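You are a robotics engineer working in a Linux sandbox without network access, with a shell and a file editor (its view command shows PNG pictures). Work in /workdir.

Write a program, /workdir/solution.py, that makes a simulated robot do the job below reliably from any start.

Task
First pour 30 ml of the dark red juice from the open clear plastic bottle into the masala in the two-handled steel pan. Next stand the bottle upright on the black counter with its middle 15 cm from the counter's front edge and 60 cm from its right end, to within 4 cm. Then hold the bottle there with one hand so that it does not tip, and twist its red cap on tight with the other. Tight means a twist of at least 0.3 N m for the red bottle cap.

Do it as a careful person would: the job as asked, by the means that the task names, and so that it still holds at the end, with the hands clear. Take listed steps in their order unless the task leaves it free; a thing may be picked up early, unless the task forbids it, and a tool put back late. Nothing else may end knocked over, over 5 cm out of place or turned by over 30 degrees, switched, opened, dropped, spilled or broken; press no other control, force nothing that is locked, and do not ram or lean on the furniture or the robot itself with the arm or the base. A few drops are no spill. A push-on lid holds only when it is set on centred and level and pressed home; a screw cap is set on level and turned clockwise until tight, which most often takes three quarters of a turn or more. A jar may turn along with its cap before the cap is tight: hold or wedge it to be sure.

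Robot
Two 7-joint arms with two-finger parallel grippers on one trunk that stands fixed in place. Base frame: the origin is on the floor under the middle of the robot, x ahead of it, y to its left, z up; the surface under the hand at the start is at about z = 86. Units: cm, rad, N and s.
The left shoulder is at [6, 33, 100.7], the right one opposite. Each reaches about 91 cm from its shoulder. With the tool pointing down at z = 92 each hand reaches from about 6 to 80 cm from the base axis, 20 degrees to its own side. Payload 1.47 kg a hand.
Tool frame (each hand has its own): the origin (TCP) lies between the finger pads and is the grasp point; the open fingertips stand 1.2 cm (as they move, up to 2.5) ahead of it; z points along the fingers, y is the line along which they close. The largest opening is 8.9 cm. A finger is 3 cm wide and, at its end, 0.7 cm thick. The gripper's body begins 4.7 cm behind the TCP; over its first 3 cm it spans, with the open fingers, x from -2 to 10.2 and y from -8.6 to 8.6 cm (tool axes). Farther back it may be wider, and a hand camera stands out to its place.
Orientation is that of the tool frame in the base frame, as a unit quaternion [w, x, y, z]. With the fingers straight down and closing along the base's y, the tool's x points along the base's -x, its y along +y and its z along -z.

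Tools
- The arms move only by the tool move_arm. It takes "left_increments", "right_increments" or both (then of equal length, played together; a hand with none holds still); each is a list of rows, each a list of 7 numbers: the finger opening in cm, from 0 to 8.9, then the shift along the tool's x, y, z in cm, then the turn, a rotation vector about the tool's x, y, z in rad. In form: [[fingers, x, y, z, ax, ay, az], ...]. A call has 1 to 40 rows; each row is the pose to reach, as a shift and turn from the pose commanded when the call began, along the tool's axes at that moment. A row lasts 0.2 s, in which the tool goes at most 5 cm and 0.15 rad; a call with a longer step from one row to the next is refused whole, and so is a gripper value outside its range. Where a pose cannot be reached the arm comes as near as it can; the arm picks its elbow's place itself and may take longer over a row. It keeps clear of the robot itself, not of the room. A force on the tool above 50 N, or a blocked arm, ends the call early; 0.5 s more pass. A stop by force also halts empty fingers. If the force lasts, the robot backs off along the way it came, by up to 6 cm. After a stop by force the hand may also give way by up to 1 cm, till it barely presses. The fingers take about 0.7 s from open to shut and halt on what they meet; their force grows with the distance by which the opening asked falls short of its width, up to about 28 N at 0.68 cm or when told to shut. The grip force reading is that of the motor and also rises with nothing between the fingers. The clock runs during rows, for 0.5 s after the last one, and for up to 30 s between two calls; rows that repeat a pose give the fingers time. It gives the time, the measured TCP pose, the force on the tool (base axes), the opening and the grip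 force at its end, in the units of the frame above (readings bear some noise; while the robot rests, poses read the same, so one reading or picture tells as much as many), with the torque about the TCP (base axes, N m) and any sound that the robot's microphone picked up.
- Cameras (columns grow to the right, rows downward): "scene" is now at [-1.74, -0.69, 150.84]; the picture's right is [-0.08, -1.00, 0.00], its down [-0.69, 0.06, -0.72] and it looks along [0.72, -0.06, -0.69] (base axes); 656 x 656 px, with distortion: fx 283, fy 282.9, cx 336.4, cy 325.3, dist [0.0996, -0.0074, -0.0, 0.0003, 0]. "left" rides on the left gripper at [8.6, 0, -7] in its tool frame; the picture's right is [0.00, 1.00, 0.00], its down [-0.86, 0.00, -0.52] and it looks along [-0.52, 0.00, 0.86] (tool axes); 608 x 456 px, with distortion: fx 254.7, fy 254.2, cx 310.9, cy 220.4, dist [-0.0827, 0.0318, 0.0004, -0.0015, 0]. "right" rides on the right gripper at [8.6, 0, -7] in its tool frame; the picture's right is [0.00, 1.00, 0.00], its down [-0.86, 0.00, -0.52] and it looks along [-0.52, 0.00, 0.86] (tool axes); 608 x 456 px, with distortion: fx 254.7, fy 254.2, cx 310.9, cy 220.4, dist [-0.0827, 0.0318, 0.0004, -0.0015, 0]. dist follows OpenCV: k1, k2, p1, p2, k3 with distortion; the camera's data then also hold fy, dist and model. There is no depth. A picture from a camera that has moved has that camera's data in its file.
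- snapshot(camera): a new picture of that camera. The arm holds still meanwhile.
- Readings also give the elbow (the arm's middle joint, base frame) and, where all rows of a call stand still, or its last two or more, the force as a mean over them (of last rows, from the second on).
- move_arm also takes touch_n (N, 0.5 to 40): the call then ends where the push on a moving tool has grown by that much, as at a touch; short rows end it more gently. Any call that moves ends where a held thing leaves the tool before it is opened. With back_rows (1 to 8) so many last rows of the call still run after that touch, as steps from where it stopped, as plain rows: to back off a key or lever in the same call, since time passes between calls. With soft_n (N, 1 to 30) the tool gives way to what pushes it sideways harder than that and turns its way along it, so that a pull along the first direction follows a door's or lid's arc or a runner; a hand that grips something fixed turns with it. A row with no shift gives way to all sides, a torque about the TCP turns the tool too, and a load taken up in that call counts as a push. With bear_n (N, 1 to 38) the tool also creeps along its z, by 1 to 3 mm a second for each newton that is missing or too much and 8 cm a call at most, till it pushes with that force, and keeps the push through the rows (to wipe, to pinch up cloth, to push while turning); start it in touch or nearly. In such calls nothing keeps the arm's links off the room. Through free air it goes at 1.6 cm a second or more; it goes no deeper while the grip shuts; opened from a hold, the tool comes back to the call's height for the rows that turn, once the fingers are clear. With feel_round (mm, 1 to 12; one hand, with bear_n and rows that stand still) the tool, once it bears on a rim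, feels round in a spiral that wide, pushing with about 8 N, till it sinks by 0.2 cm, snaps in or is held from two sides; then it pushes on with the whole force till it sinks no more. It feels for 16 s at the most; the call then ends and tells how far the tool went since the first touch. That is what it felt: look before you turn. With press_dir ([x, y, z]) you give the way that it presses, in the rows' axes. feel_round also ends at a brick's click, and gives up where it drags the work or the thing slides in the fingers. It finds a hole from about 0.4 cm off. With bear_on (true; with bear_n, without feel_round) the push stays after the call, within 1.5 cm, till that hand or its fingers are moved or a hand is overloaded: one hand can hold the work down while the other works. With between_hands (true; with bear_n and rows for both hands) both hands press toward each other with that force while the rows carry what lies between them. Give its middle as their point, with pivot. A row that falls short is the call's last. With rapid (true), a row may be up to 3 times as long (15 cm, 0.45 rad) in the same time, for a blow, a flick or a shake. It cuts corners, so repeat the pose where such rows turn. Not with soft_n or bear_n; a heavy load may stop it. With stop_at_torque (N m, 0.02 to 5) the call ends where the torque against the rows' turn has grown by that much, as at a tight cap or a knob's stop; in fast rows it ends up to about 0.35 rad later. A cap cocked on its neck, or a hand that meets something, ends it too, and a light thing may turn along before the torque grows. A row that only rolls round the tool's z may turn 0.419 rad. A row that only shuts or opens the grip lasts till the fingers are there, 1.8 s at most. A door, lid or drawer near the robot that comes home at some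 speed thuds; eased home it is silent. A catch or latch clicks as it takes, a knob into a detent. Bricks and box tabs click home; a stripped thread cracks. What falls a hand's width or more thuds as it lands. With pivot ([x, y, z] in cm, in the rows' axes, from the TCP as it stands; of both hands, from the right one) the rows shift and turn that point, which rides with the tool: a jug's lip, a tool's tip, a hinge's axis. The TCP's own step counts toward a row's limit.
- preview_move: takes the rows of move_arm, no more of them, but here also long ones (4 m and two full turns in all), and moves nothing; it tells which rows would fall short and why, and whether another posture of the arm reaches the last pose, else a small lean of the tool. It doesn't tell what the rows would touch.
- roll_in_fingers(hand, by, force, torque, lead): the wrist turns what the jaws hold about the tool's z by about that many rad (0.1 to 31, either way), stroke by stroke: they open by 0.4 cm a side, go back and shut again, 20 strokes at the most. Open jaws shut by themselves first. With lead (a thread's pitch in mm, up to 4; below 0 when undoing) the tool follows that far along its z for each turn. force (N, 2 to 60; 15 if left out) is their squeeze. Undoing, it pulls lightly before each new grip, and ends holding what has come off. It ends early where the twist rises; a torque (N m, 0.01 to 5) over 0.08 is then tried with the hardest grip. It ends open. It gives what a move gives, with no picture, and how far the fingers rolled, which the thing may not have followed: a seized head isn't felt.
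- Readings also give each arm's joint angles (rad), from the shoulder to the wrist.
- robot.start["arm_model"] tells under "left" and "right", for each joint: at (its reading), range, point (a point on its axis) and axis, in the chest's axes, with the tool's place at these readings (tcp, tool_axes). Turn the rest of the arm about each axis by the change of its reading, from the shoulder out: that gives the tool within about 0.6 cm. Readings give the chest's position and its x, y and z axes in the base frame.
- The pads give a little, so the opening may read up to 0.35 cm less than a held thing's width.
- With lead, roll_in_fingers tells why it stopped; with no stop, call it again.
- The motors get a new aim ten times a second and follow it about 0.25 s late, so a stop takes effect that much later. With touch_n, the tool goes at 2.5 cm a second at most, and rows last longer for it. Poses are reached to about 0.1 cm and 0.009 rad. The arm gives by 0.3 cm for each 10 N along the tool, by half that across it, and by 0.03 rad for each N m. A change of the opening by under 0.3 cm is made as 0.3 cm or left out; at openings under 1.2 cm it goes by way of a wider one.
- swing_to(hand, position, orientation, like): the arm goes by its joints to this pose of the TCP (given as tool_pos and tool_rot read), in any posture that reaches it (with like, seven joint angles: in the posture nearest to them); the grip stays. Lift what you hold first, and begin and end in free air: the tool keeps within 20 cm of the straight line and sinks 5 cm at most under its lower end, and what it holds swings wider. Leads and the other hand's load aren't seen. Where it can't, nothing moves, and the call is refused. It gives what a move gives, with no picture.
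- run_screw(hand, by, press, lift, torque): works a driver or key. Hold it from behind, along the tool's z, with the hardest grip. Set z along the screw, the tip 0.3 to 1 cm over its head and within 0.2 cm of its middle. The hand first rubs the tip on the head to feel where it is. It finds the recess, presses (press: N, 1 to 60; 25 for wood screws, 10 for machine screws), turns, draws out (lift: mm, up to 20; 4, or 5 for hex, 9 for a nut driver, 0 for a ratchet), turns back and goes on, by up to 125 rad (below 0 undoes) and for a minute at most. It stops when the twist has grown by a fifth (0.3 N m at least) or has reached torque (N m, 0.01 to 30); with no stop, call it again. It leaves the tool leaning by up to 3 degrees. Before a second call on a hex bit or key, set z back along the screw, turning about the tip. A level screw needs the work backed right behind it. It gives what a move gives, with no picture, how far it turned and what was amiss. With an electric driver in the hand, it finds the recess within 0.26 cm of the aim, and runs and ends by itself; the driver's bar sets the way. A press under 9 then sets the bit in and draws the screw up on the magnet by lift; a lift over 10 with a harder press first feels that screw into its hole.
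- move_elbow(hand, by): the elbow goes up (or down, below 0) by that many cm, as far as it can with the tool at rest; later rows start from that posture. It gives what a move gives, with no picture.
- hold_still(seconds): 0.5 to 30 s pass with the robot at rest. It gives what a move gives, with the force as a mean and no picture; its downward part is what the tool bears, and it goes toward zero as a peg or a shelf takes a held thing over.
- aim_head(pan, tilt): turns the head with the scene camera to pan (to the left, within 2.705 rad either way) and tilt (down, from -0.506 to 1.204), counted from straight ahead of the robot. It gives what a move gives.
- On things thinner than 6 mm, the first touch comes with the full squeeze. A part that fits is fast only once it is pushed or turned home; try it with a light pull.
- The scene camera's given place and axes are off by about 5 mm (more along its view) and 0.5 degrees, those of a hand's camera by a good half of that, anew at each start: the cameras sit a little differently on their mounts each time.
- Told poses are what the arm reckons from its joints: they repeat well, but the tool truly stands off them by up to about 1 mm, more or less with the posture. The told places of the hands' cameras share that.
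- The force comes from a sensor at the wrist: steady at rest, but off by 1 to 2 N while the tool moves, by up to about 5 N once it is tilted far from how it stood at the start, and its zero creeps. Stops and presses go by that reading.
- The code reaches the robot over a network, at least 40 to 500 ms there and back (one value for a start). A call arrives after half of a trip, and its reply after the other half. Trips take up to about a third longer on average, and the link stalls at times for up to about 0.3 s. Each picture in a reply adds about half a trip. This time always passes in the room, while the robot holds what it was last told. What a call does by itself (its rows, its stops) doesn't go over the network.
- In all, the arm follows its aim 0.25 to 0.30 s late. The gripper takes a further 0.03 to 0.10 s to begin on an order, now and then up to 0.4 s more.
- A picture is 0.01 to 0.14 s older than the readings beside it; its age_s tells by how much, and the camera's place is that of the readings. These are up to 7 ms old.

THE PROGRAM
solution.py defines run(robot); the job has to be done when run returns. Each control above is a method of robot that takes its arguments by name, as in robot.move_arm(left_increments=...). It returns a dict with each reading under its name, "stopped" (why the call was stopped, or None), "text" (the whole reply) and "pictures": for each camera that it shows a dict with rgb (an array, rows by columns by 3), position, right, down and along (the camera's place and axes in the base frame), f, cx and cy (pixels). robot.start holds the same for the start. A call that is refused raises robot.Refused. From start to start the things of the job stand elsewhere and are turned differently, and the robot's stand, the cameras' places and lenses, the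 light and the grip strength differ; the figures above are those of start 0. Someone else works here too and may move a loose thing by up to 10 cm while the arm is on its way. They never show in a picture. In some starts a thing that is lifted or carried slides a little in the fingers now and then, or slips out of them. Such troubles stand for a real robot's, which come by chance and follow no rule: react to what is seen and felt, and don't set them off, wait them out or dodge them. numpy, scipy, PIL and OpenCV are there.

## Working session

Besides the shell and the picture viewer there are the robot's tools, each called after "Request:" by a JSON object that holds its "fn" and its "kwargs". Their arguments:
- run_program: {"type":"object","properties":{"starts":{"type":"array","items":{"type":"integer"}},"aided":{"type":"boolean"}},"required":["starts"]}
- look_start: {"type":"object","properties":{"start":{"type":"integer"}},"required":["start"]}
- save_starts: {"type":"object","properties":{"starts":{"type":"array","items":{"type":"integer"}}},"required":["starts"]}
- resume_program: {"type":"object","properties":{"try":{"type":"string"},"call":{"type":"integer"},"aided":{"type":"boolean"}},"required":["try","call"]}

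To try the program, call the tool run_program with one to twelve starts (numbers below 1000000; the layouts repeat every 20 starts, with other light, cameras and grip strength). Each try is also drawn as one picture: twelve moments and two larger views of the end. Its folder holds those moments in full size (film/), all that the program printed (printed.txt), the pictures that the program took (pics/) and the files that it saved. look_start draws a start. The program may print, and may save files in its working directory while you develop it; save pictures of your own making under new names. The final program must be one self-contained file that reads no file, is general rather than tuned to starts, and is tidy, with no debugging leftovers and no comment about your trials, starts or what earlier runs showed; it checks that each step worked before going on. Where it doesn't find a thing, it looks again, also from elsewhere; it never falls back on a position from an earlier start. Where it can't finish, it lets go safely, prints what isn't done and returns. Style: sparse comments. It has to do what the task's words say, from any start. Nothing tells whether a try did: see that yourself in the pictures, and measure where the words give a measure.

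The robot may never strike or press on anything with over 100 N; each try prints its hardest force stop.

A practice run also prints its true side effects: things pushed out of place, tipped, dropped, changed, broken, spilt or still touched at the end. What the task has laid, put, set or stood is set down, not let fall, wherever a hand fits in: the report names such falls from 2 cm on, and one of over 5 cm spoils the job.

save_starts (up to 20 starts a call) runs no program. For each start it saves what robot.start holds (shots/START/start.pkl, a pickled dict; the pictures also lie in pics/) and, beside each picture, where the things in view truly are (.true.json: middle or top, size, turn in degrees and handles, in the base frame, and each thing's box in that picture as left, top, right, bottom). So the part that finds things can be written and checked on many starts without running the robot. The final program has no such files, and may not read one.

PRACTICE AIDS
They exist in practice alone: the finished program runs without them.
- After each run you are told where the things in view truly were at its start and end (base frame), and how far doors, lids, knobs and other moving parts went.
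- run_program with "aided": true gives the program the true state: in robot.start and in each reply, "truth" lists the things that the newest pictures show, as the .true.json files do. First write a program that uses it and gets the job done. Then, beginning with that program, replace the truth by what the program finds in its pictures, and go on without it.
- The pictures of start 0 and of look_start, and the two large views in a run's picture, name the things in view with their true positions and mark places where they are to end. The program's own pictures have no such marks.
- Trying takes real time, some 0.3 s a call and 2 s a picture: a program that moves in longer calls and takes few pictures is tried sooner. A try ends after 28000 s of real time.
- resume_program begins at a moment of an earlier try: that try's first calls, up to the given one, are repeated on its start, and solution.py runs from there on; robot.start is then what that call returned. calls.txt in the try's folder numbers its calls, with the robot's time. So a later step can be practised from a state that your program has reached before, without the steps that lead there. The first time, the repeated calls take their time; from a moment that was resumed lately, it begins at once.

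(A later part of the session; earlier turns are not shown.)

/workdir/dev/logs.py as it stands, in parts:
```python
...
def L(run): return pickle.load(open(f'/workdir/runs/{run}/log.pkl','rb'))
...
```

View /tmp/a.png

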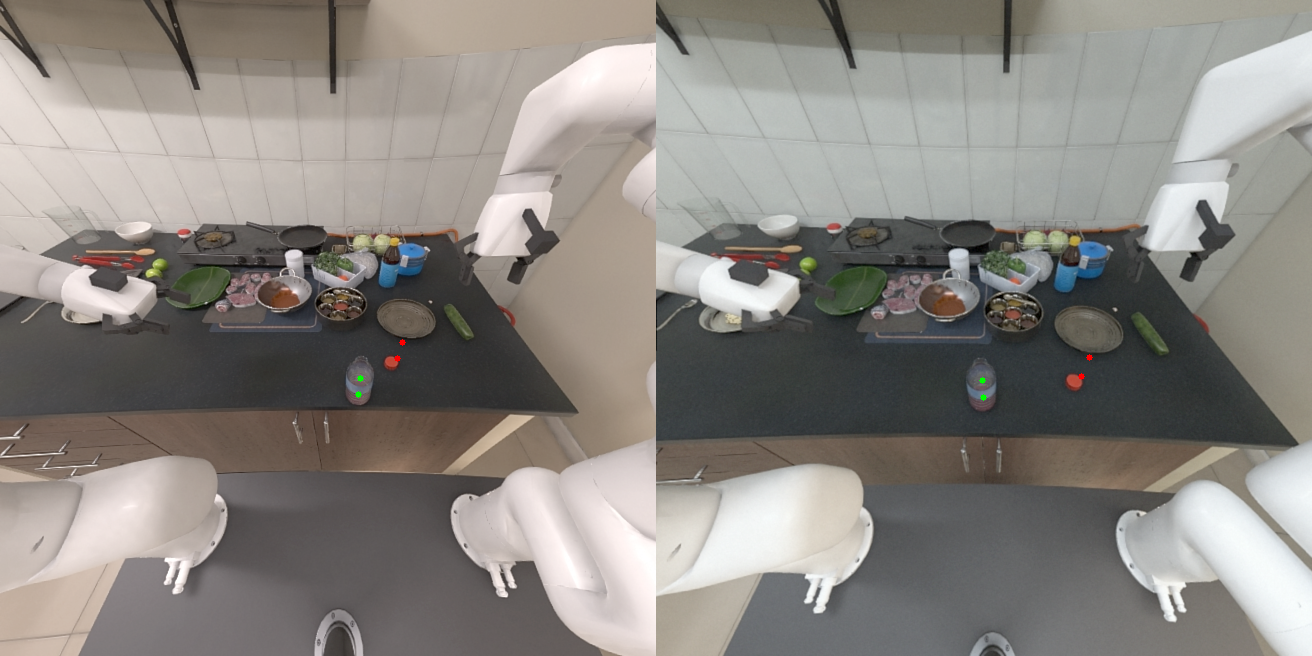

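```bash
cd /workdir/dev; wc -l main.py; cat main.py
```

```text
775 main.py
"""Pours 30 ml of juice into the pan, stands the bottle on its place and screws the cap on.

The left hand handles the bottle, the right hand the cap. Lengths are in cm.
"""
import cv2
import numpy as np
from scipy.ndimage import gaussian_filter1d, map_coordinates
from scipy.optimize import minimize
from scipy.signal import find_peaks
from scipy.spatial.transform import Rotation

UP = np.array([0.0, 0.0, 1.0])
COUNTER, CLEAR = 86.0, 114.0
FROM_FRONT, FROM_END = 15.0, 60.0
AMOUNT, TWIST = 30.0, 0.42

BOTTLE_R, BOTTLE_H, BORE_AREA, LABEL_EDGE = 3.6, 16.3, 38.5, 6.7
CAP_R, CAP_H = 2.0, 1.8
PAN_R, PAN_H = 10.2, 7.0

OPEN, CARRY_GRIP, CAP_OPEN = 8.9, 5.8, 6.5
GRIP_HEIGHT, GRIP_PITCH, CAP_REACH = 8.7, 25, 1.8
STAND_HEADING, POUR_HEADING = -70, -45

# The level that stays in the bottle after it has been held at a tilt (degrees) for POUR_TIME.
LEVELS_LEFT = (0.4, 0.5, 0.6, 0.7, 0.8, 0.9, 1.0, 1.1, 1.3, 2.0, 4.0)
TILTS = (107.0, 104.9, 103.4, 102.3, 101.4, 100.5, 99.6, 98.7, 97.1, 92.2, 82.0)
POUR_TIME = 8

# Place, heading and pitch of the right hand for a view of the counter.
LOOKOUTS = (((42, -32, 120), 0, 108), ((48, -12, 126), 20, 92), ((38, -42, 128), -20, 105))


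class Unfinished(Exception):
    pass


class Setback(Unfinished):
    """A trouble after which the step can be tried again."""


# Geometry

def way(angle):
    angle = np.asarray(angle, float)
    return np.stack([np.cos(angle), np.sin(angle), 0 * angle], -1)


def toward(degrees):
    return way(np.radians(degrees))


def circle(count):
    return way(np.linspace(0, 2 * np.pi, count, endpoint=False))


def disc(radius, height):
    return np.vstack([radius * circle(12), radius / 2 * circle(6)]) + height * UP


def grid(xs, ys, z):
    x, y = np.meshgrid(xs, ys, indexing='ij')
    return np.stack([x.ravel(), y.ravel(), np.full(x.size, z)], -1)


def around(centre, reach, step):
    steps = np.arange(-reach, reach + 1e-6, step)
    return grid(centre[0] + steps, centre[1] + steps, centre[2])


def at_height(place, z):
    return np.array([place[0], place[1], z])


def apart(a, b):
    return float(np.hypot(a[0] - b[0], a[1] - b[1]))


def tool(heading, pitch):
    """Fingers along heading, pitched down (degrees), with the camera under or behind them."""
    pitch = np.radians(pitch)
    z = np.cos(pitch) * toward(heading) - np.sin(pitch) * UP
    x = -np.sin(pitch) * toward(heading) - np.cos(pitch) * UP
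    return np.column_stack([x, np.cross(z, x), z])


def grip_pose(foot, heading, back=0.5, lift=0.0):
    return at_height(foot, COUNTER + GRIP_HEIGHT + lift) - back * toward(heading), tool(heading, GRIP_PITCH)


def pour_pose(pan, tilt):
    """The bottle's lip stays over the pan's middle and comes down as the bottle tilts."""
    ahead, mouthward = toward(POUR_HEADING), toward(POUR_HEADING + 90)
    turn = Rotation.from_rotvec(-np.radians(tilt) * ahead).as_matrix()
    lip = (BOTTLE_H - GRIP_HEIGHT) * UP + 1.5 * mouthward + 0.8 * ahead
    height = PAN_H + 10.5 + 14 * max(0, 1 - tilt / 80)
    return pan + height * UP - mouthward - turn @ lip, turn @ tool(POUR_HEADING, GRIP_PITCH)


def tilt_for(level):
    return float(np.interp(level, LEVELS_LEFT, TILTS))


# Seeing

class View:
    """A picture whose colours (as logarithms) are looked up at points of the room."""

    def __init__(self, picture):
        self.picture = picture
        self.eye = np.array(picture['position'], float)
        self.axes = np.array([picture[k] for k in ('right', 'down', 'along')], float)
        rgb = cv2.GaussianBlur(picture['rgb'].astype(np.float32), (0, 0), 0.9)
        self.r, self.g, self.b = np.moveaxis(np.log(rgb + 8), -1, 0)
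        self.light = (self.r + self.g + self.b) / 3
        self.redness = rgb[..., 0] - rgb[..., 1]

    def at(self, image, points):
        p = self.picture
        d = (points - self.eye) @ self.axes.T
        depth = np.maximum(d[..., 2], 0.1)
        x, y = d[..., 0] / depth, d[..., 1] / depth
        k1, k2, p1, p2, k3 = p['dist']
        r2 = np.minimum(x * x + y * y, 4.0)
        gain = 1 + r2 * (k1 + r2 * (k2 + r2 * k3))
        u = x * gain + 2 * p1 * x * y + p2 * (r2 + 2 * x * x)
        v = y * gain + p1 * (r2 + 2 * y * y) + 2 * p2 * x * y
        return map_coordinates(image, [p['fy'] * v + p['cy'], p['f'] * u + p['cx']], order=1, cval=np.nan)

    def mean(self, image, points):
        """Mean over the last axis of points; nan where many are out of the picture."""
        values = self.at(image, points)
        seen = np.isfinite(values).sum(-1)
        return np.where(seen > 0.6 * values.shape[-1], np.nansum(values, -1) / np.maximum(seen, 1), np.nan)

    def rise(self, image, points, across, limit=0.6):
        """Mean rise of the image from points - across to points + across."""
        rises = self.at(image, points + across) - self.at(image, points - across)
        return np.nan_to_num(np.clip(rises, -limit, limit)).mean(-1)

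    def bearing(self, places):
        d = places - self.eye
        return np.arctan2(d[..., 1:2], d[..., 0:1])


def best(score, places):
    values = np.concatenate([score(part) for part in np.array_split(places, len(places) // 2000 + 1)])
    values = np.nan_to_num(values, nan=-9)
    return places[np.argmax(values)].copy(), values.max()


def polish(score, place, steps):
    """Climbs to the nearest peak of score, along the given steps only."""
    simplex = np.vstack([np.zeros(len(steps)), np.eye(len(steps))])
    fit = minimize(lambda k: -score((place + k @ steps)[None])[0], simplex[0], method='Nelder-Mead',
                   options=dict(initial_simplex=simplex, xatol=0.02, fatol=1e-4))
    return place + fit.x @ steps, -fit.fun


def find_counter(view):
    """The dark top's front right corner, as x, y and turn."""
    def edges(corners, gap):
        corner = (corners * [1, 1, 0] + COUNTER * UP)[:, None]
        back, left = way(corners[:, 2:]), way(corners[:, 2:] + np.pi / 2)
        front = corner + np.linspace(2, 55, 40)[:, None] * left
        end = corner + np.linspace(2, 20, 20)[:, None] * back
        return -view.rise(view.light, front, gap * back), -view.rise(view.light, end, gap * left)

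    corners = np.vstack([grid(np.arange(15, 45.0), np.arange(-80, -45.0), turn) for turn in np.linspace(-0.15, 0.15, 11)])
    corner, _ = best(lambda c: sum(edges(c, 1.0)), corners)
    corner, _ = polish(lambda c: sum(edges(c, 0.3)), corner, np.diag([0.4, 0.4, 0.01]))
    return corner if np.min(edges(corner[None], 0.6)) > 0.25 else None


def find_pan(view, places):
    """A pool of orange masala inside a thin bright rim."""
    orange = np.minimum(view.r - view.b, 2 * (view.r - view.g))
    out = circle(48)

    def pool(p):
        middle = p[:, None] + 1.5 * way(view.bearing(p))
        return view.mean(orange, middle + disc(3.0, 2.3)) - view.mean(orange, p[:, None] + 16 * circle(12))

    def rim(p):
        ring = p[:, None] + PAN_R * out + PAN_H * UP
        return view.rise(view.light, ring - out / 2, out / 2, 0.4) - view.rise(view.light, ring + out / 2, out / 2, 0.4)

    place, _ = best(pool, places)
    place, sharpness = best(rim, around(place, 6, 0.4))
    return place if sharpness > 0.2 and pool(place[None])[0] > 0.55 else None


def find_cap(view, places):
    """A small bright red disc with nothing red round it."""
    red = view.r - (view.g + view.b) / 2

    def score(p):
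        inside = view.at(red, p[:, None] + disc(1.3, CAP_H))
        outside = view.at(red, p[:, None] + 3.8 * circle(16) + CAP_H / 2 * UP)
        return np.percentile(inside, 25, axis=1) - np.percentile(outside, 80, axis=1)

    place, value = best(score, places)
    return place if value > 0.75 else None


def fit_cap(view, middle, free=3):
    """The middle of an upright cap from its outline; with free=2 its height is taken as known."""
    strength = view.mean(view.redness, middle + disc(1.0, CAP_H / 2))
    if not strength > 25:
        return None
    red = view.redness / strength

    def outline(p, gap):
        far = way(view.bearing(p) + np.linspace(-1.4, 1.4, 30))
        near = way(view.bearing(p) + np.pi + np.linspace(-1.2, 1.2, 30))
        return -(view.rise(red, p[:, None] + (CAP_R - 0.08) * far + CAP_H / 2 * UP, gap * far, 2)
                 + view.rise(red, p[:, None] + CAP_R * near - CAP_H / 2 * UP, gap * near, 2)) / 2

    for gap in (0.5, 0.12):
        middle, value = polish(lambda p: outline(p, gap), middle, gap * np.eye(3)[:free])
    return middle if value > 0.22 else None


def find_bottle(view, places):
    """A dull blue label over a clear waist over red juice."""
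    blue, pink = view.b - view.r, view.r - view.g

    def band(p, heights, radius=BOTTLE_R):
        facing = way(view.bearing(p) + np.pi + np.linspace(-1.1, 1.1, 7))
        return np.concatenate([p[:, None] + radius * facing + z * UP for z in heights], 1)

    def beside(p, heights):
        side = way(view.bearing(p) + np.pi / 2)
        return np.concatenate([p[:, None] + k * side + z * UP for z in heights for k in (-5.6, -4.8, 4.8, 5.6)], 1)

    def score(p):
        label = band(p, (7.2, 8.7, 10.2))
        label_blue, juice_pink = view.mean(blue, label), view.mean(pink, band(p, (0.5, 0.9, 1.3), 3.3))
        over_waist = label_blue - view.mean(blue, band(p, (4.5, 5.8)))
        floor = np.concatenate([beside(p, (0.5, 1.2)), band(p, (0,), 4.5)], 1)
        signs = np.clip([np.minimum(over_waist, 1.5 - 2 * over_waist),
                         label_blue - view.mean(blue, beside(p, (7.5, 10))),
                         juice_pink - view.mean(pink, floor),
                         juice_pink - view.mean(pink, label)], 1e-3, 0.5)
        return (signs.prod(0) ** 0.25 + signs.min(0)) / 2

    place, _ = best(score, places[np.hypot(*(places - view.eye)[:, :2].T) > 2 * BOTTLE_R])
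    place, value = best(score, around(place, 1.2, 0.2))
    return place if value > 0.17 else None


def fit_bottle(view, foot, reach, least):
    """The standing bottle's foot from the lower edges of its label and its juice, seen from close by."""
    paleness, pink = view.r + view.g - view.b, view.r - view.g

    def edges(p, gap):
        bearing, label = view.bearing(p), p[:, None] + LABEL_EDGE * UP
        near, far = way(bearing + np.pi + np.linspace(-0.92, 0.92, 70)), way(bearing + np.linspace(-1.55, 1.55, 70))
        return (view.rise(paleness, label + BOTTLE_R * far, -1.3 * gap * UP)
                + view.rise(paleness, label + BOTTLE_R * near, -0.8 * gap * UP)
                + view.rise(pink, p[:, None] + 0.25 * UP + 3.4 * near, 0.8 * gap * UP) * 1.5)

    places = np.vstack([around(foot + z * UP, reach, 0.3) for z in np.arange(-1.05, 1.06, 0.15)])
    foot, _ = best(lambda p: edges(p, 0.25), places)
    for gap in (0.2, 0.08):
        foot, value = polish(lambda p: edges(p, gap), foot, np.diag([0.3, 0.3, 0.1]))
    return foot if value > least else None


def juice_level(view, foot):
    """The height of the far edge of the juice's surface: the edge that best parts red from not red."""
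    heights = np.arange(0.0, 3.2, 0.01)
    far = foot + 3.5 * way(view.bearing(foot) + np.linspace(-0.9, 0.9, 90))
    cast = np.nanmedian(view.at(view.r - view.g, far + np.linspace(3.5, 6, 20)[:, None, None] * UP))
    red = np.nan_to_num(view.at(np.exp(view.r - cast) - np.exp(view.g), far + heights[:, None, None] * UP))
    strips = red.reshape(len(heights), 9, 10).mean(2)
    profile = np.median(strips, 1)
    fall = -gaussian_filter1d(np.median(gaussian_filter1d(strips, 5, axis=0, order=1), 1), 2)
    edges, _ = find_peaks(fall, height=max(0.4 * fall.max(), 0.04))
    return heights[max(edges, key=lambda i: np.sum(profile[:i] - profile.mean()))] if len(edges) else None


def shoulder_offset(view, foot):
    """The picture's sideways direction, and how far the bottle's shoulder lies along it from foot."""
    middle = foot + 12 * UP
    sight = (middle - view.eye) / np.linalg.norm(middle - view.eye)
    side = np.cross(UP, sight) / np.linalg.norm(sight[:2])
    rows = middle + np.linspace(-1.5, 2.5, 21)[:, None, None] * np.cross(sight, side)
    light = np.nan_to_num(view.at(view.light, rows + 0.02 * np.arange(-320, 321)[:, None] * side))
    rise = gaussian_filter1d(light, 4, order=1)
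    shifts, halves = np.arange(-100, 101)[:, None], np.arange(100, 215)
    paired = np.minimum(rise[:, 320 + shifts - halves], -rise[:, 320 + shifts + halves]).max(2)
    score = gaussian_filter1d(np.tanh(paired / 0.04).mean(0), 2)
    return side, (0.02 * shifts[np.argmax(score), 0] if score.max() > 0.25 else None)


# Moving

class Rig:
    def __init__(self, robot):
        self.robot, self.readings = robot, robot.start

    def call(self, name, **arguments):
        try:
            reply = getattr(self.robot, name)(**arguments)
        except self.robot.Refused as refusal:
            raise Unfinished(f'{name} was refused: {refusal}')
        if 'left_tool_pos' in reply:
            self.readings = reply
        return reply

    def wait(self, seconds):
        return self.call('hold_still', seconds=seconds)

    def look(self, camera):
        return View(self.call('snapshot', camera=camera)['pictures'][camera])


class Arm:
    def __init__(self, rig, side):
        self.rig, self.side = rig, side
        self.opening, self.least_width = OPEN, None

    @property
    def place(self):
        return np.array(self.rig.readings[self.side + '_tool_pos'], float)

    @property
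    def axes(self):
        w, x, y, z = self.rig.readings[self.side + '_tool_rot']
        return Rotation.from_quat([x, y, z, w]).as_matrix()

    @property
    def width(self):
        return self.rig.readings[self.side + '_gripper_width']

    @property
    def holding(self):
        return self.least_width is not None

    def look(self):
        return self.rig.look(self.side)

    def play(self, poses, **options):
        place, axes = self.place, self.axes
        rows = [[self.opening, *axes.T @ (p - place), *Rotation.from_matrix(axes.T @ r).as_rotvec()] for p, r in poses]
        reply = self.rig.call('move_arm', **{self.side + '_increments': np.round(rows, 5).tolist()}, **options)
        self.check_hold()
        return reply

    def check_hold(self):
        if self.holding and self.width < self.least_width:
            self.least_width = None
            raise Setback(f'the {self.side} hand lost its hold')

    def move(self, *poses, step=4.5, turn=0.13, touch=None):
        """Goes through the poses in straight lines. With touch (N), tells whether it met something."""
        path, (place, axes) = [], (self.place, self.axes)
        for p, r in poses:
            spin = Rotation.from_matrix(axes.T @ r).as_rotvec()
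            count = int(max(np.linalg.norm(p - place) / step, np.linalg.norm(spin) / turn)) + 1
            path += [(place + k * (p - place), axes @ Rotation.from_rotvec(k * spin).as_matrix())
                     for k in np.arange(1, count + 1) / count]
            place, axes = p, r
        for first in range(0, len(path), 40):
< truncated lines 368-434 >
...on_counter(45, 0.7)))

    def on_counter(self, depth, step):
        places = grid(np.arange(1, depth, step), np.arange(1, 115, step), 0)
        return self.corner + places[:, :1] * self.inward + places[:, 1:2] * self.leftward

    def right_to(self, place, heading, pitch):
        arm = self.right
        arm.move((at_height(arm.place, max(arm.place[2], CLEAR)), arm.axes), (np.array(place, float), tool(heading, pitch)))

    def swing_left_aside(self):
        x, y, z, w = Rotation.from_matrix(tool(-90, GRIP_PITCH)).as_quat().tolist()
        self.rig.call('swing_to', hand='left', position=[38, 36, CLEAR], orientation=[w, x, y, z],
                      like=[0, -0.29, 0.07, 2.69, 1.0, 1.4, 0.8])

    def survey(self):
        self.right_to(*LOOKOUTS[0])
        self.swing_left_aside()
        self.rig.call('aim_head', pan=0.0, tilt=0.8)
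        x, y, turn = self.search("counter's corner", find_counter, ['right'])
        self.corner, self.inward, self.leftward = np.array([x, y, COUNTER]), way(turn), way(turn + np.pi / 2)
        self.goal = self.corner + FROM_FRONT * self.inward + FROM_END * self.leftward
        self.gauge_spot = self.goal + 13 * self.leftward
        self.pan = self.search_pan()
        self.bottle = self.search_bottle()

    # The bottle

    def bottle_in_jaws(self, view):
        """The foot of the bottle, if it stands between the open fingers."""
        expected = at_height(self.left.place + 1.1 * toward(self.heading), COUNTER)
        foot = fit_bottle(view, expected, 2.1, least=0.7)
        if foot is not None and abs((foot - expected) @ toward(self.heading + 90)) < 1.5:
            return foot
        return None

    def leave_bottle(self):
        arm = self.left
        if self.at_bottle:
            arm.move((arm.place - 9 * toward(self.heading), arm.axes), step=2.5)
            self.at_bottle = False
        arm.go_to_height(max(arm.place[2], CLEAR))

    def approach_bottle(self):
        """Closes in by stages, and begins anew if the bottle isn't where it was last seen."""
        arm = self.left
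        for _ in range(6):
            self.leave_bottle()
            self.heading = np.interp(self.bottle[0], [36, 52], [-90, -55])
            arm.move(grip_pose(self.bottle, self.heading, 26, CLEAR - COUNTER - GRIP_HEIGHT))
            for back, lift in ((25, 14), (16, 2.3), (8, 0)):
                arm.move(grip_pose(self.bottle, self.heading, back, lift))
                view = arm.look()
                seen = find_bottle(view, around(self.bottle, 13, 1.0))
                if seen is None:
                    self.leave_bottle()
                    self.swing_left_aside()
                    self.bottle = self.search_bottle()
                    break
                shift, self.bottle = apart(seen, self.bottle), seen
                if shift > 3.5:
                    break
            else:
                foot, side = fit_bottle(view, self.bottle, 1.5, least=0.45), toward(self.heading + 90)
                if foot is not None and apart(foot, self.bottle) < 3:
                    self.bottle = self.bottle + side * ((foot - self.bottle) @ side)
                self.at_bottle = True
                arm.move(*[grip_pose(self.bottle, self.heading, back) for back in (6, 1.3)], step=2.0)
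                foot = self.bottle_in_jaws(arm.look())
                if foot is not None:
                    return foot
        raise Unfinished('the bottle cannot be reached')

    def let_bottle_go(self):
        if self.left.opening != OPEN:
            self.left.release(OPEN)
            self.bottle_lifted = False
            self.rig.wait(1)

    def grasp_bottle(self, opening):
        self.let_bottle_go()
        foot = self.bottle_in_jaws(self.left.look()) if self.at_bottle else None
        self.bottle = at_height(self.approach_bottle() if foot is None else foot, COUNTER)
        self.left.move(grip_pose(self.bottle, self.heading), step=1.0)
        self.left.grip(opening, max(opening + 0.12, 4.5))

    def lift_bottle(self, lift):
        if not (self.bottle_lifted and self.left.holding):
            self.grasp_bottle(CARRY_GRIP)
            self.bottle_lifted = True
            self.left.move(grip_pose(self.bottle, self.heading, lift=1.5), step=0.8)
            self.left.move(grip_pose(self.bottle, self.heading, lift=lift))

    def stand_bottle(self, foot, lift=8):
        """Carries the bottle over foot, lowers it till it stands, and opens the fingers round it."""
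        self.lift_bottle(lift)
        arm, self.heading, self.bottle = self.left, STAND_HEADING, foot
        lift = min(arm.place[2] - COUNTER - GRIP_HEIGHT, 14)
        arm.move(grip_pose(foot, self.heading, 1.0, lift), grip_pose(foot, self.heading, 1.0, min(lift, 4)))
        lowest = grip_pose(foot, self.heading, 1.0, -1.6)
        if not arm.move(lowest, step=0.4, touch=2.5):
            raise Unfinished('the bottle did not meet the counter')
        if arm.place[2] > COUNTER + GRIP_HEIGHT + 0.4:
            arm.move(lowest, step=0.3, touch=4)
        self.let_bottle_go()
        arm.move(grip_pose(foot, self.heading, 1.0), step=1.0)

    # Pouring

    def gauge(self):
        """Stands the bottle on the gauging spot and reads the level till two readings agree."""
        self.stand_bottle(self.gauge_spot)
        levels = []
        for _ in range(6):
            self.rig.wait(1.5)
            view = self.left.look()
            foot = self.bottle_in_jaws(view)
            if foot is None:
                raise Setback('the bottle does not stand between the fingers')
            level = juice_level(view, foot)
            if level is not None:
                levels.append(level)
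            if len(levels) > 1 and abs(levels[-1] - levels[-2]) < 0.025:
                return np.mean(levels[-2:])
        if not levels:
            raise Unfinished('the level of the juice cannot be read')
        return np.median(levels)

    def tilt(self):
        upright = tool(POUR_HEADING, GRIP_PITCH).T @ UP
        return float(np.degrees(np.arccos(min((self.left.axes @ upright)[2], 1))))

    def bring_over_pan(self):
        self.lift_bottle(13)
        for _ in range(4):
            self.left.move(pour_pose(self.pan, 0))
            last, self.pan = self.pan, self.search_pan()
            if apart(last, self.pan) < 2:
                return
        raise Unfinished('the pan does not stay in place')

    def swing_bottle(self, tilt):
        self.left.move(*[pour_pose(self.pan, angle) for angle in np.linspace(self.tilt(), tilt, 6)[1:]])

    def ease_bottle(self, tilt, rows):
        """Tilts with a soft start and end, so that the juice does not slosh."""
        shares = (1 - np.cos(np.linspace(0, np.pi, rows + 1)[1:])) / 2
        start = self.tilt()
        self.left.play([pour_pose(self.pan, start + share * (tilt - start)) for share in shares])

    def pour_at(self, tilt):
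        """Holds the bottle over the pan at this tilt, and tells the tilt that it truly had."""
        self.retry(self.bring_over_pan)
        try:
            self.swing_bottle(tilt - 14)
            self.rig.wait(1.5)
            self.ease_bottle(tilt - 1.3, rows=15)
            self.left.move(pour_pose(self.pan, tilt))
            self.rig.wait(POUR_TIME)
            self.left.look()  # DEBUG
            reached = self.tilt()
            self.ease_bottle(tilt - 14, rows=8)
            return reached
        finally:
            self.swing_bottle(0)

    def pour(self):
        """Pours a little short, reads the level, and tops up."""
        full = self.retry(self.gauge)
        aim = tilt = tilt_for(full - (AMOUNT - 0.7) / BORE_AREA)
        for _ in range(7):
            reached = self.pour_at(tilt)
            level = self.retry(self.gauge)
            poured = (full - level) * BORE_AREA
            print(f'{poured:.1f} ml poured (tilt {reached:.2f} for {tilt:.2f}, level {full:.2f} to {level:.2f})')
            if poured > AMOUNT - 2:
                return
            # Part of a shortfall is chance, so only part of it is made up for.
            tilt = max(tilt, reached) + np.clip(0.7 * (aim - tilt_for(level)), 0.3, 5)
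        raise Unfinished(f'only {poured:.0f} ml came out')

    # The cap

    def approach_cap(self):
        arm, axes = self.right, tool(-20, 90)
        arm.release(CAP_OPEN)
        for _ in range(6):
            cap = self.search_cap()
            self.right_to(at_height(cap, CLEAR), -20, 90)
            for height in (16, 7):
                arm.move((cap + height * UP, axes))
                view = arm.look()
                seen = find_cap(view, around(cap, 12, 0.5))
                seen = None if seen is None else fit_cap(view, seen + CAP_H / 2 * UP, free=2)
                if seen is None or apart(seen, cap) > 3.5:
                    break
                cap = at_height(seen, COUNTER)
            else:
                arm.move((cap + 6 * UP, axes))
                if not arm.move((cap + (CAP_H / 2 + CAP_REACH) * UP, axes), step=0.5, touch=5):
                    return cap
            self.right_to(*LOOKOUTS[0])
        raise Unfinished('the cap cannot be reached')

    def take_cap(self):
        """Grips the cap twice, crosswise: then its place is known, and so is the camera's error."""
        arm = self.right
        self.cap_place = self.approach_cap()
        arm.grip(3.4, 3.6)
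        first, across = arm.place + CAP_REACH * arm.axes[:, 2], arm.axes[:, 1]
        arm.release(5.6)
        arm.move((at_height(first, COUNTER + CAP_H / 2 + CAP_REACH), tool(-110, 90)))
        arm.grip(0, 3.4)
        middle = arm.place + CAP_REACH * arm.axes[:, 2]
        middle = at_height(middle + across * ((first - middle) @ across), COUNTER + CAP_H / 2)
        seen = fit_cap(arm.look(), middle)
        if seen is None or np.linalg.norm(seen - middle) > 2:
            arm.release(CAP_OPEN)
            raise Setback('the cap is not well between the fingers')
        self.camera_error = arm.axes.T @ (seen - middle)
        arm.go_to_height(arm.place[2] + 1.5, step=0.8)
        arm.go_to_height(CLEAR - 4)
        arm.move((at_height(self.goal - 20 * self.leftward, CLEAR - 2), tool(-25, 90)))

    def put_cap_down(self):
        arm, away = self.right, self.cap_place - self.goal
        spot = self.goal + away * max(1, 16 / np.linalg.norm(away))
        self.right_to(at_height(spot, CLEAR), -20, 90)
        arm.go_to_height(COUNTER + 6)
        arm.go_to_height(COUNTER + 2, step=0.4, touch=3)
        arm.release(CAP_OPEN)
        self.right_to(*LOOKOUTS[0])

    def true_view(self):
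        view = self.right.look()
        view.eye -= self.right.axes @ self.camera_error
        return view

    def see_cap(self):
        """The middle of the cap that is between the fingers."""
        arm = self.right
        return fit_cap(self.true_view(), arm.place + CAP_REACH * arm.axes[:, 2])

    def find_neck(self):
        """Sights the held bottle from two sides, crosswise, with the cap over it."""
        foot = at_height(self.left.place + 1.0 * toward(self.heading), COUNTER)
        for heading in (self.heading + 90, self.heading):
            for _ in range(3):
                self.right.move((foot + (BOTTLE_H + 6.7) * UP, tool(heading, 90)))
                side, offset = shoulder_offset(self.true_view(), foot)
                if offset is not None:
                    foot = foot + offset * side
                    if abs(offset) < 0.3:
                        break
        return foot + BOTTLE_H * UP

    def seat_cap(self, neck):
        """Lowers the cap over the neck, feeling round if it meets the rim. Gives its middle once it sits."""
        arm, axes, on_rim = self.right, tool(self.heading, 90), neck + CAP_H / 2 * UP
        for _ in range(3):
            cap = self.see_cap()
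            if cap is None:
                break
            over = on_rim - axes @ arm.axes.T @ (cap - arm.place)
            arm.move((over + 1.0 * UP, axes))
            arm.move((over + 0.6 * UP, axes))
            arm.move((over - 1.6 * UP, axes), step=0.2, touch=4)
            if arm.place[2] > over[2] - 0.7:
                arm.play([(arm.place, arm.axes)] * 2, bear_n=8, feel_round=6)
            cap = self.see_cap()
            if cap is not None and cap[2] < on_rim[2] - 0.7 and apart(cap, neck) < 1:
                return cap
            arm.go_to_height(over[2] + 3, step=0.8)
        return None

    def twist_cap(self, cap):
        """Takes the seated cap squarely and turns it till it is tight. Tells whether it ran down the thread."""
        arm, turned = self.right, 0.0
        arm.release(5.2)
        arm.move((cap + CAP_REACH * UP, tool(self.heading, 90)), step=0.5)
        for _ in range(3):
            reply = self.rig.call('roll_in_fingers', hand='right', by=10, force=30, torque=TWIST, lead=3)
            turned += reply['fingers rolled']
            tight = 'rose to the torque' in (reply['stopped'] or '')
            if tight:
                break
        seen = self.see_cap()
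        print(f'turned {turned:.2f}', tight, cap, seen)
        return tight and turned > np.pi

    def stand_and_close(self):
        """The cap is taken first, while the bottle is out of the right hand's way."""
        self.to_do = ['stand the bottle on its place', 'screw the cap on']
        if not self.right.holding:
            if apart(self.bottle, self.gauge_spot) > 4:
                self.right_to(*LOOKOUTS[0])
                self.stand_bottle(self.gauge_spot, 4)
            self.take_cap()
        self.stand_bottle(self.goal, 4)
        self.grasp_bottle(0)
        if apart(self.bottle, self.goal) > 2:
            raise Setback('the bottle does not stand on its place')
        self.to_do.pop(0)
        self.right.check_hold()
        cap = self.seat_cap(self.find_neck())
        if cap is None:
            self.put_cap_down()
            raise Setback('the cap did not go over the neck')
        tight = self.twist_cap(cap)
        self.right.release(CAP_OPEN)
        self.right_to(at_height(cap, CLEAR + 2), -100, 90)
        if not tight:
            raise Unfinished('the cap did not come tight')

    # The end

    def clear_right(self):
        if self.right.holding:
            self.put_cap_down()
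        self.right.release(CAP_OPEN)
        self.right_to(*LOOKOUTS[0])

    def clear_left(self):
        if self.bottle_lifted and self.left.holding:
            self.stand_bottle(self.gauge_spot)
        self.let_bottle_go()
        self.leave_bottle()

    def hands_clear(self):
        """Puts down what is still held and draws both hands back."""
        for step in (self.clear_right, self.clear_left):
            try:
                step()
            except Unfinished as trouble:
                print(f'While drawing back: {trouble}.')


def run(robot):
    job = Job(robot)
    try:
        job.run()
    except Unfinished as trouble:
        print(f'Stopped, as {trouble}. Not done: {", ".join(job.to_do)}.')
    job.hands_clear()
```

```bash
cd /workdir/dev; cat foot.py; cat kin.py; cat logs.py; cat show.py; ls /workdir /workdir/dev
```

```text
_run = run
def run(robot):
    import pickle, traceback, inspect
    LOG = []
    class Spy:
        Refused = robot.Refused; start = robot.start
        def __getattr__(self, name):
            def call(**kw):
                out = getattr(robot, name)(**kw)
                where = '/'.join([f.function for f in inspect.stack(0)[1:9] if f.function not in ('call', 'play', 'look', 'run', 'retry', '<lambda>', '<module>', '<listcomp>')][:3][::-1])
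                e = {k: v for k, v in out.items() if k not in ('pictures', 'text', 'arm_model')}
                e.update(name=name, tag=where, kw={k: v for k, v in kw.items() if 'increments' not in k})
                if name == 'snapshot': e.update(cam=kw['camera'], pic=out['pictures'][kw['camera']])
                if name == 'roll_in_fingers' or 'feel_round' in kw or out.get('stopped'): e['text'] = out['text']
                LOG.append(e)
                return out
            return call
    try:
        _run(Spy())
    finally:
        pickle.dump(LOG, open('log.pkl', 'wb'))
import pickle, numpy as np
from lib0 import *
S=pickle.load(open('/workdir/shots/0/start.pkl','rb'))
CH=np.array([0,0,100.7])
def fk(h,q):
    m=S['arm_model'][h]
    R=np.eye(3); t=np.zeros(3); pts=[]; axs=[]
    for i in range(7):
        p=R@np.array(m['point'][i])+t; a=R@np.array(m['axis'][i]); a/=np.linalg.norm(a)
        pts.append(p+CH); axs.append(a)
        Q=Rot.from_rotvec(a*(q[i]-m['at'][i])).as_matrix()
        R=Q@R; t=Q@(t-p)+p
    return R@np.array(m['tcp'])+t+CH, R@np.array(m['tool_axes']).T, np.array(pts), np.array(axs)
def ik(h,p,R,q0,it=200):
    q=np.array(q0,float); lim=np.array(S['arm_model'][h]['range'])
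    for k in range(it):
        P,Q,pts,axs=fk(h,q)
        e=np.r_[(p-P)/30,Rot.from_matrix(R@Q.T).as_rotvec()]
        if np.linalg.norm(e)<1e-4: return q
        J=np.vstack([np.cross(axs,P-pts).T/30,axs.T])
        dq=J.T@np.linalg.solve(J@J.T+1e-3*np.eye(6),e)
        q=np.clip(q+dq*min(1,0.3/np.abs(dq).max()),lim[:,0],lim[:,1])
    return None
def under(heading,pitch):
    return frame(heading,pitch)@np.diag([-1,-1,1])
def show(h,p,R,n=40):
    rng=np.random.default_rng(0); lim=np.array(S['arm_model'][h]['range']); out=[]
    for k in range(n):
        q=ik(h,np.array(p,float),R,rng.uniform(lim[:,0],lim[:,1])*0.7)
        if q is not None:
            pts=fk(h,q)[2]; out.append((pts[3][2],q,pts))
    out.sort(key=lambda o:-o[0])
    for e,q,pts in out[:10]: print(np.round(q,2),'elb',np.round(pts[3]),'wr',np.round(pts[4]))
if __name__=='__main__':
    np.set_printoptions(suppress=True,linewidth=150)
    print(fk('left',[1.424, -1.105, -1.232, 2.948, 0.927, 0.089, -2.105])[:3])
    print(fk('right',[2.021, -1.747, -1.447, 2.971, 0.682, -0.651, -2.173])[:3])
    for p,hd in [([36.8,10.9,95],-90),([51.7,12,95],-50),([44,-3,95],-65)]:
        print(p,hd); show('left',p,under(D(hd),D(25)))
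import pickle, glob, numpy as np
from PIL import Image
def L(run): return pickle.load(open(f'/workdir/runs/{run}/log.pkl','rb'))
def pics(log,tag,cam=None): return [e for e in log if e['tag']==tag and 'pic' in e and (cam is None or e['cam']==cam)]
def tr(e,name):
    for t in e['truth']:
        if t['name']==name: return t
def gam(a,g=0.6): return (255*(a/255.)**g).astype(np.uint8)
def sheet(ims,cols,path='/tmp/a.png'):
    h=max(i.shape[0] for i in ims); w=max(i.shape[1] for i in ims)
    W=np.zeros((h*((len(ims)+cols-1)//cols),w*cols,3),np.uint8)
    for k,i in enumerate(ims): W[(k//cols)*h:(k//cols)*h+i.shape[0],(k%cols)*w:(k%cols)*w+i.shape[1]]=i
    Image.fromarray(W).save(path)
R6=[f'006_start{i}' for i in (1,4,6,9,13,16)]
import cv2
COL=[(255,80,80),(80,255,80),(90,140,255),(255,255,80),(255,80,255),(80,255,255),(255,255,255),(255,160,60)]
def plot(curves,w=480,h=170,step=0.5,pts=False):
    im=np.zeros((h,w,3),np.uint8)
    X=np.concatenate([c[0] for c in curves]); Y=np.concatenate([c[1] for c in curves])
    x0,x1,y0,y1=np.nanmin(X),np.nanmax(X),np.nanmin(Y),np.nanmax(Y)
    for t in np.arange(np.ceil(x0/step)*step,x1,step):
        u=int((t-x0)/(x1-x0)*(w-1)); cv2.line(im,(u,0),(u,h),(50,50,50)); cv2.putText(im,f'{t:g}',(u,h-3),0,0.35,(200,200,200))
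    cv2.putText(im,f'{y0:.1f}..{y1:.1f}',(2,10),0,0.35,(200,200,200))
    for k,(x,y) in enumerate(curves):
        P=np.stack([(np.array(x)-x0)/(x1-x0)*(w-1),(h-12)-(np.nan_to_num(np.array(y),nan=y0)-y0)/(y1-y0)*(h-16)],-1)
        if pts:
            for q in P: cv2.circle(im,tuple(q.astype(int)),3,COL[k%8],-1)
        else: cv2.polylines(im,[(P*16).astype(np.int32)],False,COL[k%8],1,cv2.LINE_AA,4)
    return im
R7=[f'007_start{i}' for i in (2,5,7,10,18)]
import sys
from logs import *; from main import *
np.set_printoptions(suppress=True,precision=2,linewidth=200)
def axes(q): return Rotation.from_quat([*q[1:],q[0]]).as_matrix()
def tilt(e): return np.degrees(np.arccos((axes(e['left_tool_rot'])@tool(POUR_HEADING,GRIP_PITCH).T@UP)[2]))
if __name__=='__main__':
  log=L(sys.argv[1]); pat=sys.argv[2] if len(sys.argv)>2 else ''
  import re
  for i,e in enumerate(log):
    if not re.search(pat,e['tag']): continue
    if 'time' in e and 'left_tool_pos' in e:
        print(i,e['time'],e['tag'][-40:],e['name'][:4],'L',e['left_tool_pos'],round(tilt(e),2),e['left_gripper_width'],e['left_gripper_force'],'R',e['right_tool_pos'],e['right_gripper_width'],(e.get('stopped') or '')[:50])
    else:
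        b=tr(e,'clear bottle') if 'truth' in e else None; c=tr(e,'red bottle cap') if 'truth' in e else None
        print(i,'   ',e['tag'][-40:],e.get('cam'),b and (b['centre'],b['tilt']),c and (c['centre'],c['tilt']))
/workdir:
dev
pics
runs
shots
solution.py
start0
survey.py

/workdir/dev:
cam.py
e1.py
e2.py
e3.py
e4.py
e5.py
e6.py
e7.py
e8.py
e9.py
ev.py
f1.py
f2.py
f3.py
foot.py
g1.py
g2.py
g3.py
g4.py
g5.py
g6.py
g7.py
g8.py
g9.py
kin.py
lev1.py
lev2.py
lev3.py
lev4.py
lev5.py
lib0.py
logs.py
main.py
main_v2.py
mont.py
p1.py
p2.py
p3.py
p4.py
p5.py
p6.py
plan1.py
see.py
show.py
t_all.py
t_counter.py
t_find.py
t_neck.py
vis.py
```

```bash
cd /workdir/dev; sed -n 355,440p main.py
```

```text
    def move(self, *poses, step=4.5, turn=0.13, touch=None):
        """Goes through the poses in straight lines. With touch (N), tells whether it met something."""
        path, (place, axes) = [], (self.place, self.axes)
        for p, r in poses:
            spin = Rotation.from_matrix(axes.T @ r).as_rotvec()
            count = int(max(np.linalg.norm(p - place) / step, np.linalg.norm(spin) / turn)) + 1
            path += [(place + k * (p - place), axes @ Rotation.from_rotvec(k * spin).as_matrix())
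                     for k in np.arange(1, count + 1) / count]
            place, axes = p, r
        for first in range(0, len(path), 40):
            stopped = self.play(path[first:first + 40], **({'touch_n': touch} if touch else {}))['stopped']
            if stopped and touch:
                return True
            if stopped:
                raise Unfinished(f'the {self.side} arm was stopped: {stopped}')
        if np.linalg.norm(self.place - place) > 1.5 or Rotation.from_matrix(self.axes.T @ axes).magnitude() > 0.08:
            raise Unfinished(f'the {self.side} hand cannot reach {np.round(place)}')
        return False

    def go_to_height(self, z, **options):
        return self.move((at_height(self.place, z), self.axes), **options)

    def release(self, opening):
        self.opening, self.least_width = opening, None
        self.play([(self.place, self.axes)] * 2)

    def grip(self, opening, least_width):
        self.release(opening)
        self.least_width = least_width
        self.check_hold()


# The job

class Job:
    def __init__(self, robot):
        self.rig = Rig(robot)
        self.left, self.right = Arm(self.rig, 'left'), Arm(self.rig, 'right')
        self.to_do = ['pour the juice', 'stand the bottle on its place', 'screw the cap on']
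        self.heading = -90
        self.at_bottle = self.bottle_lifted = False

    def run(self):
        self.survey()
        self.pour()
        self.to_do.pop(0)
        self.retry(self.stand_and_close)
        self.to_do.clear()

    def retry(self, step):
        for _ in range(4):
            try:
                return step()
            except Setback as setback:
                print(f'Once more, as {setback}.')
        return step()

    # Finding things

    def search(self, name, find, cameras=('scene', 'right')):
        for lookout in (None, *LOOKOUTS):
            if lookout:
                self.right_to(*lookout)
            for camera in cameras:
                place = find(self.rig.look(camera))
                if place is not None:
                    return place
        raise Unfinished(f'the {name} cannot be found')

    def search_pan(self):
        return self.search('pan', lambda view: find_pan(view, self.on_counter(62, 1.5)))

    def search_bottle(self):
        return self.search('bottle', lambda view: find_bottle(view, self.on_counter(42, 1.0)), ['scene', 'left', 'right'])

    def search_cap(self):
        return self.search('cap', lambda view: find_cap(view, self.on_counter(45, 0.7)))

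    def on_counter(self, depth, step):
        places = grid(np.arange(1, depth, step), np.arange(1, 115, step), 0)
        return self.corner + places[:, :1] * self.inward + places[:, 1:2] * self.leftward

    def right_to(self, place, heading, pitch):
        arm = self.right
        arm.move((at_height(arm.place, max(arm.place[2], CLEAR)), arm.axes), (np.array(place, float), tool(heading, pitch)))
```

```bash
cd /workdir/dev; ls ../runs | tail -30; cat > j1.py <<'E'
import sys,glob
from logs import *
np.set_printoptions(suppress=True,precision=2,linewidth=200)
for run in sys.argv[1:]:
    log=L(run); print(run)
    for i,e in enumerate(log):
        if 'right_joint angles' in e and any(k in e['tag'] for k in ('cap','neck','right','survey','clear')):
            print(i,e['tag'][-45:],e['name'][:6],e['right_tool_pos'],e['right_joint angles'],e['right_elbow'],(e.get('stopped') or '')[:40])
E
python j1.py 017_start1818
```

```text
011_start19
011_start20
012_start101
012_start1010
012_start1111
012_start1212
012_start202
012_start303
012_start404
012_start505
012_start606
012_start707
012_start808
012_start909
013_start1111
014_start1111
015_start505
016_start1111
017_start1313
017_start1414
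017_start1515
017_start1616
017_start1717
017_start1818
017_start1919
017_start2020
017_start2121
017_start2222
017_start2323
017_start2424
017_start1818
0 survey/right_to/move move_a [41.94, -32.02, 119.99] [1.496, -0.063, -1.408, 1.335, -0.038, 2.129, -3.058] [11.1, -34.4, 129.99] 
1 _run_code/survey/swing_left_aside swing_ [41.93, -32.01, 119.99] [1.492, -0.063, -1.407, 1.335, -0.038, 2.129, -3.06] [11.1, -34.4, 129.99] 
2 _run_module_as_main/_run_code/survey aim_he [41.94, -32.01, 119.99] [1.492, -0.063, -1.407, 1.335, -0.038, 2.129, -3.06] [11.1, -34.4, 129.99] 
54 take_cap/approach_cap/release move_a [41.93, -32.01, 119.99] [1.491, -0.063, -1.405, 1.335, -0.038, 2.129, -3.06] [11.1, -34.4, 129.99] 
56 approach_cap/right_to/move move_a [47.9, -10.84, 114.0] [1.473, 0.03, -1.011, 1.525, 0.03, 1.599, -2.33] [10.8, -29.79, 129.9] 
57 take_cap/approach_cap/move move_a [47.84, -10.53, 102.02] [1.45, -0.019, -0.949, 1.899, -0.019, 1.253, -2.286] [10.51, -31.01, 130.09] 
59 take_cap/approach_cap/move move_a [47.94, -11.74, 93.08] [1.52, 0.086, -1.072, 2.1, 0.086, 1.004, -2.388] [10.91, -28.19, 129.7] 
61 take_cap/approach_cap/move move_a [48.06, -11.44, 91.95] [1.503, 0.122, -1.058, 2.11, 0.127, 0.974, -2.417] [10.99, -27.21, 129.5] 
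62 take_cap/approach_cap/move move_a [48.07, -11.67, 88.67] [1.449, 0.197, -1.012, 2.154, 0.216, 0.897, -2.482] [11.41, -25.21, 128.89] 
63 take_cap/grip/release move_a [48.04, -11.62, 88.68] [1.449, 0.195, -1.011, 2.154, 0.216, 0.897, -2.48] [11.41, -25.21, 128.89] 
64 stand_and_close/take_cap/release move_a [48.04, -11.62, 88.68] [1.449, 0.195, -1.011, 2.154, 0.216, 0.897, -2.48] [11.41, -25.21, 128.89] 
65 stand_and_close/take_cap/move move_a [48.02, -11.59, 88.72] [1.703, 0.342, -1.3, 2.149, 0.415, 0.935, -1.052] [9.5, -21.3, 127.82] 
66 take_cap/grip/release move_a [48.0, -11.58, 88.7] [1.703, 0.342, -1.3, 2.149, 0.415, 0.935, -1.054] [9.5, -21.3, 127.82] 
68 take_cap/go_to_height/move move_a [48.01, -11.54, 90.19] [1.758, 0.33, -1.361, 2.131, 0.396, 0.972, -1.042] [9.12, -21.73, 128.11] 
69 take_cap/go_to_height/move move_a [48.11, -11.58, 110.0] [2.026, 0.225, -1.714, 1.672, 0.225, 1.501, -0.925] [8.12, -25.49, 129.39] 
70 stand_and_close/take_cap/move move_a [48.66, -17.07, 112.05] [2.311, 0.148, -2.054, 1.67, 0.134, 1.541, -2.454] [8.12, -28.41, 130.02] 
85 stand_and_close/find_neck/move move_a [48.49, 3.01, 108.95] [3.025, -0.546, -1.925, 1.293, -0.515, 1.63, -2.48] [23.21, -30.09, 124.79] 
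87 stand_and_close/find_neck/move move_a [48.23, 3.85, 108.99] [3.068, -0.567, -1.936, 1.258, -0.525, 1.649, -2.463] [23.6, -29.39, 124.39] 
89 stand_and_close/find_neck/move move_a [48.05, 4.17, 109.07] [3.065, -0.581, -1.908, 1.257, -0.546, 1.655, -0.871] [23.91, -29.41, 124.21] 
92 stand_and_close/seat_cap/move move_a [48.22, 4.02, 106.04] [3.004, -0.586, -1.888, 1.368, -0.555, 1.569, -0.859] [24.1, -30.51, 124.2] 
93 stand_and_close/seat_cap/move move_a [48.22, 4.0, 105.72] [3.005, -0.595, -1.888, 1.368, -0.555, 1.569, -0.867] [24.3, -30.5, 123.99] 
94 stand_and_close/seat_cap/move move_a [48.22, 4.12, 104.96] [2.993, -0.595, -1.885, 1.398, -0.564, 1.543, -0.85] [24.31, -30.7, 124.1] stopped in row 7 (right hand): the force
95 stand_and_close/seat_cap move_a [48.13, 3.85, 103.93] [2.953, -0.592, -1.862, 1.454, -0.569, 1.503, -0.841] [24.2, -31.4, 124.21] stopped in row 2 (right hand): it sank a
97 stand_and_close/twist_cap/release move_a [48.11, 3.85, 103.93] [2.951, -0.592, -1.862, 1.454, -0.569, 1.503, -0.841] [24.2, -31.4, 124.21] 
98 stand_and_close/twist_cap/move move_a [48.12, 3.84, 103.92] [2.958, -0.599, -1.864, 1.445, -0.567, 1.511, -0.843] [24.39, -31.29, 124.11] 
99 stand_and_close/twist_cap roll_i [48.12, 3.81, 103.56] [2.915, -0.667, -1.765, 1.459, -0.654, 1.532, 1.286] [25.6, -32.2, 123.1] the twist at the wrist rose to the torqu
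102 stand_and_close/right_to/move move_a [48.17, 3.7, 112.3] [3.06, -0.791, -1.567, 1.115, -0.848, 1.878, 1.319] [27.22, -29.51, 121.3] 
103 hands_clear/clear_right/release move_a [48.15, 3.73, 112.31] [3.065, -0.791, -1.569, 1.11, -0.848, 1.881, 1.318] [27.21, -29.4, 121.31] 
104 clear_right/right_to/move move_a [48.13, 3.71, 112.52] [3.072, -0.789, -1.573, 1.1, -0.848, 1.887, 1.316] [27.11, -29.2, 121.3] 
105 clear_left/let_bottle_go/release move_a [48.14, 3.71, 112.51] [3.072, -0.789, -1.573, 1.1, -0.848, 1.887, 1.316] [27.11, -29.2, 121.3] 
106 clear_left/let_bottle_go/wait hold_s [48.14, 3.71, 112.52] [3.072, -0.789, -1.573, 1.1, -0.848, 1.887, 1.316] [27.11, -29.2, 121.3] 
107 clear_left/leave_bottle/move move_a [48.16, 3.69, 112.51] [3.07, -0.789, -1.573, 1.1, -0.848, 1.887, 1.316] [27.11, -29.2, 121.3] 
```

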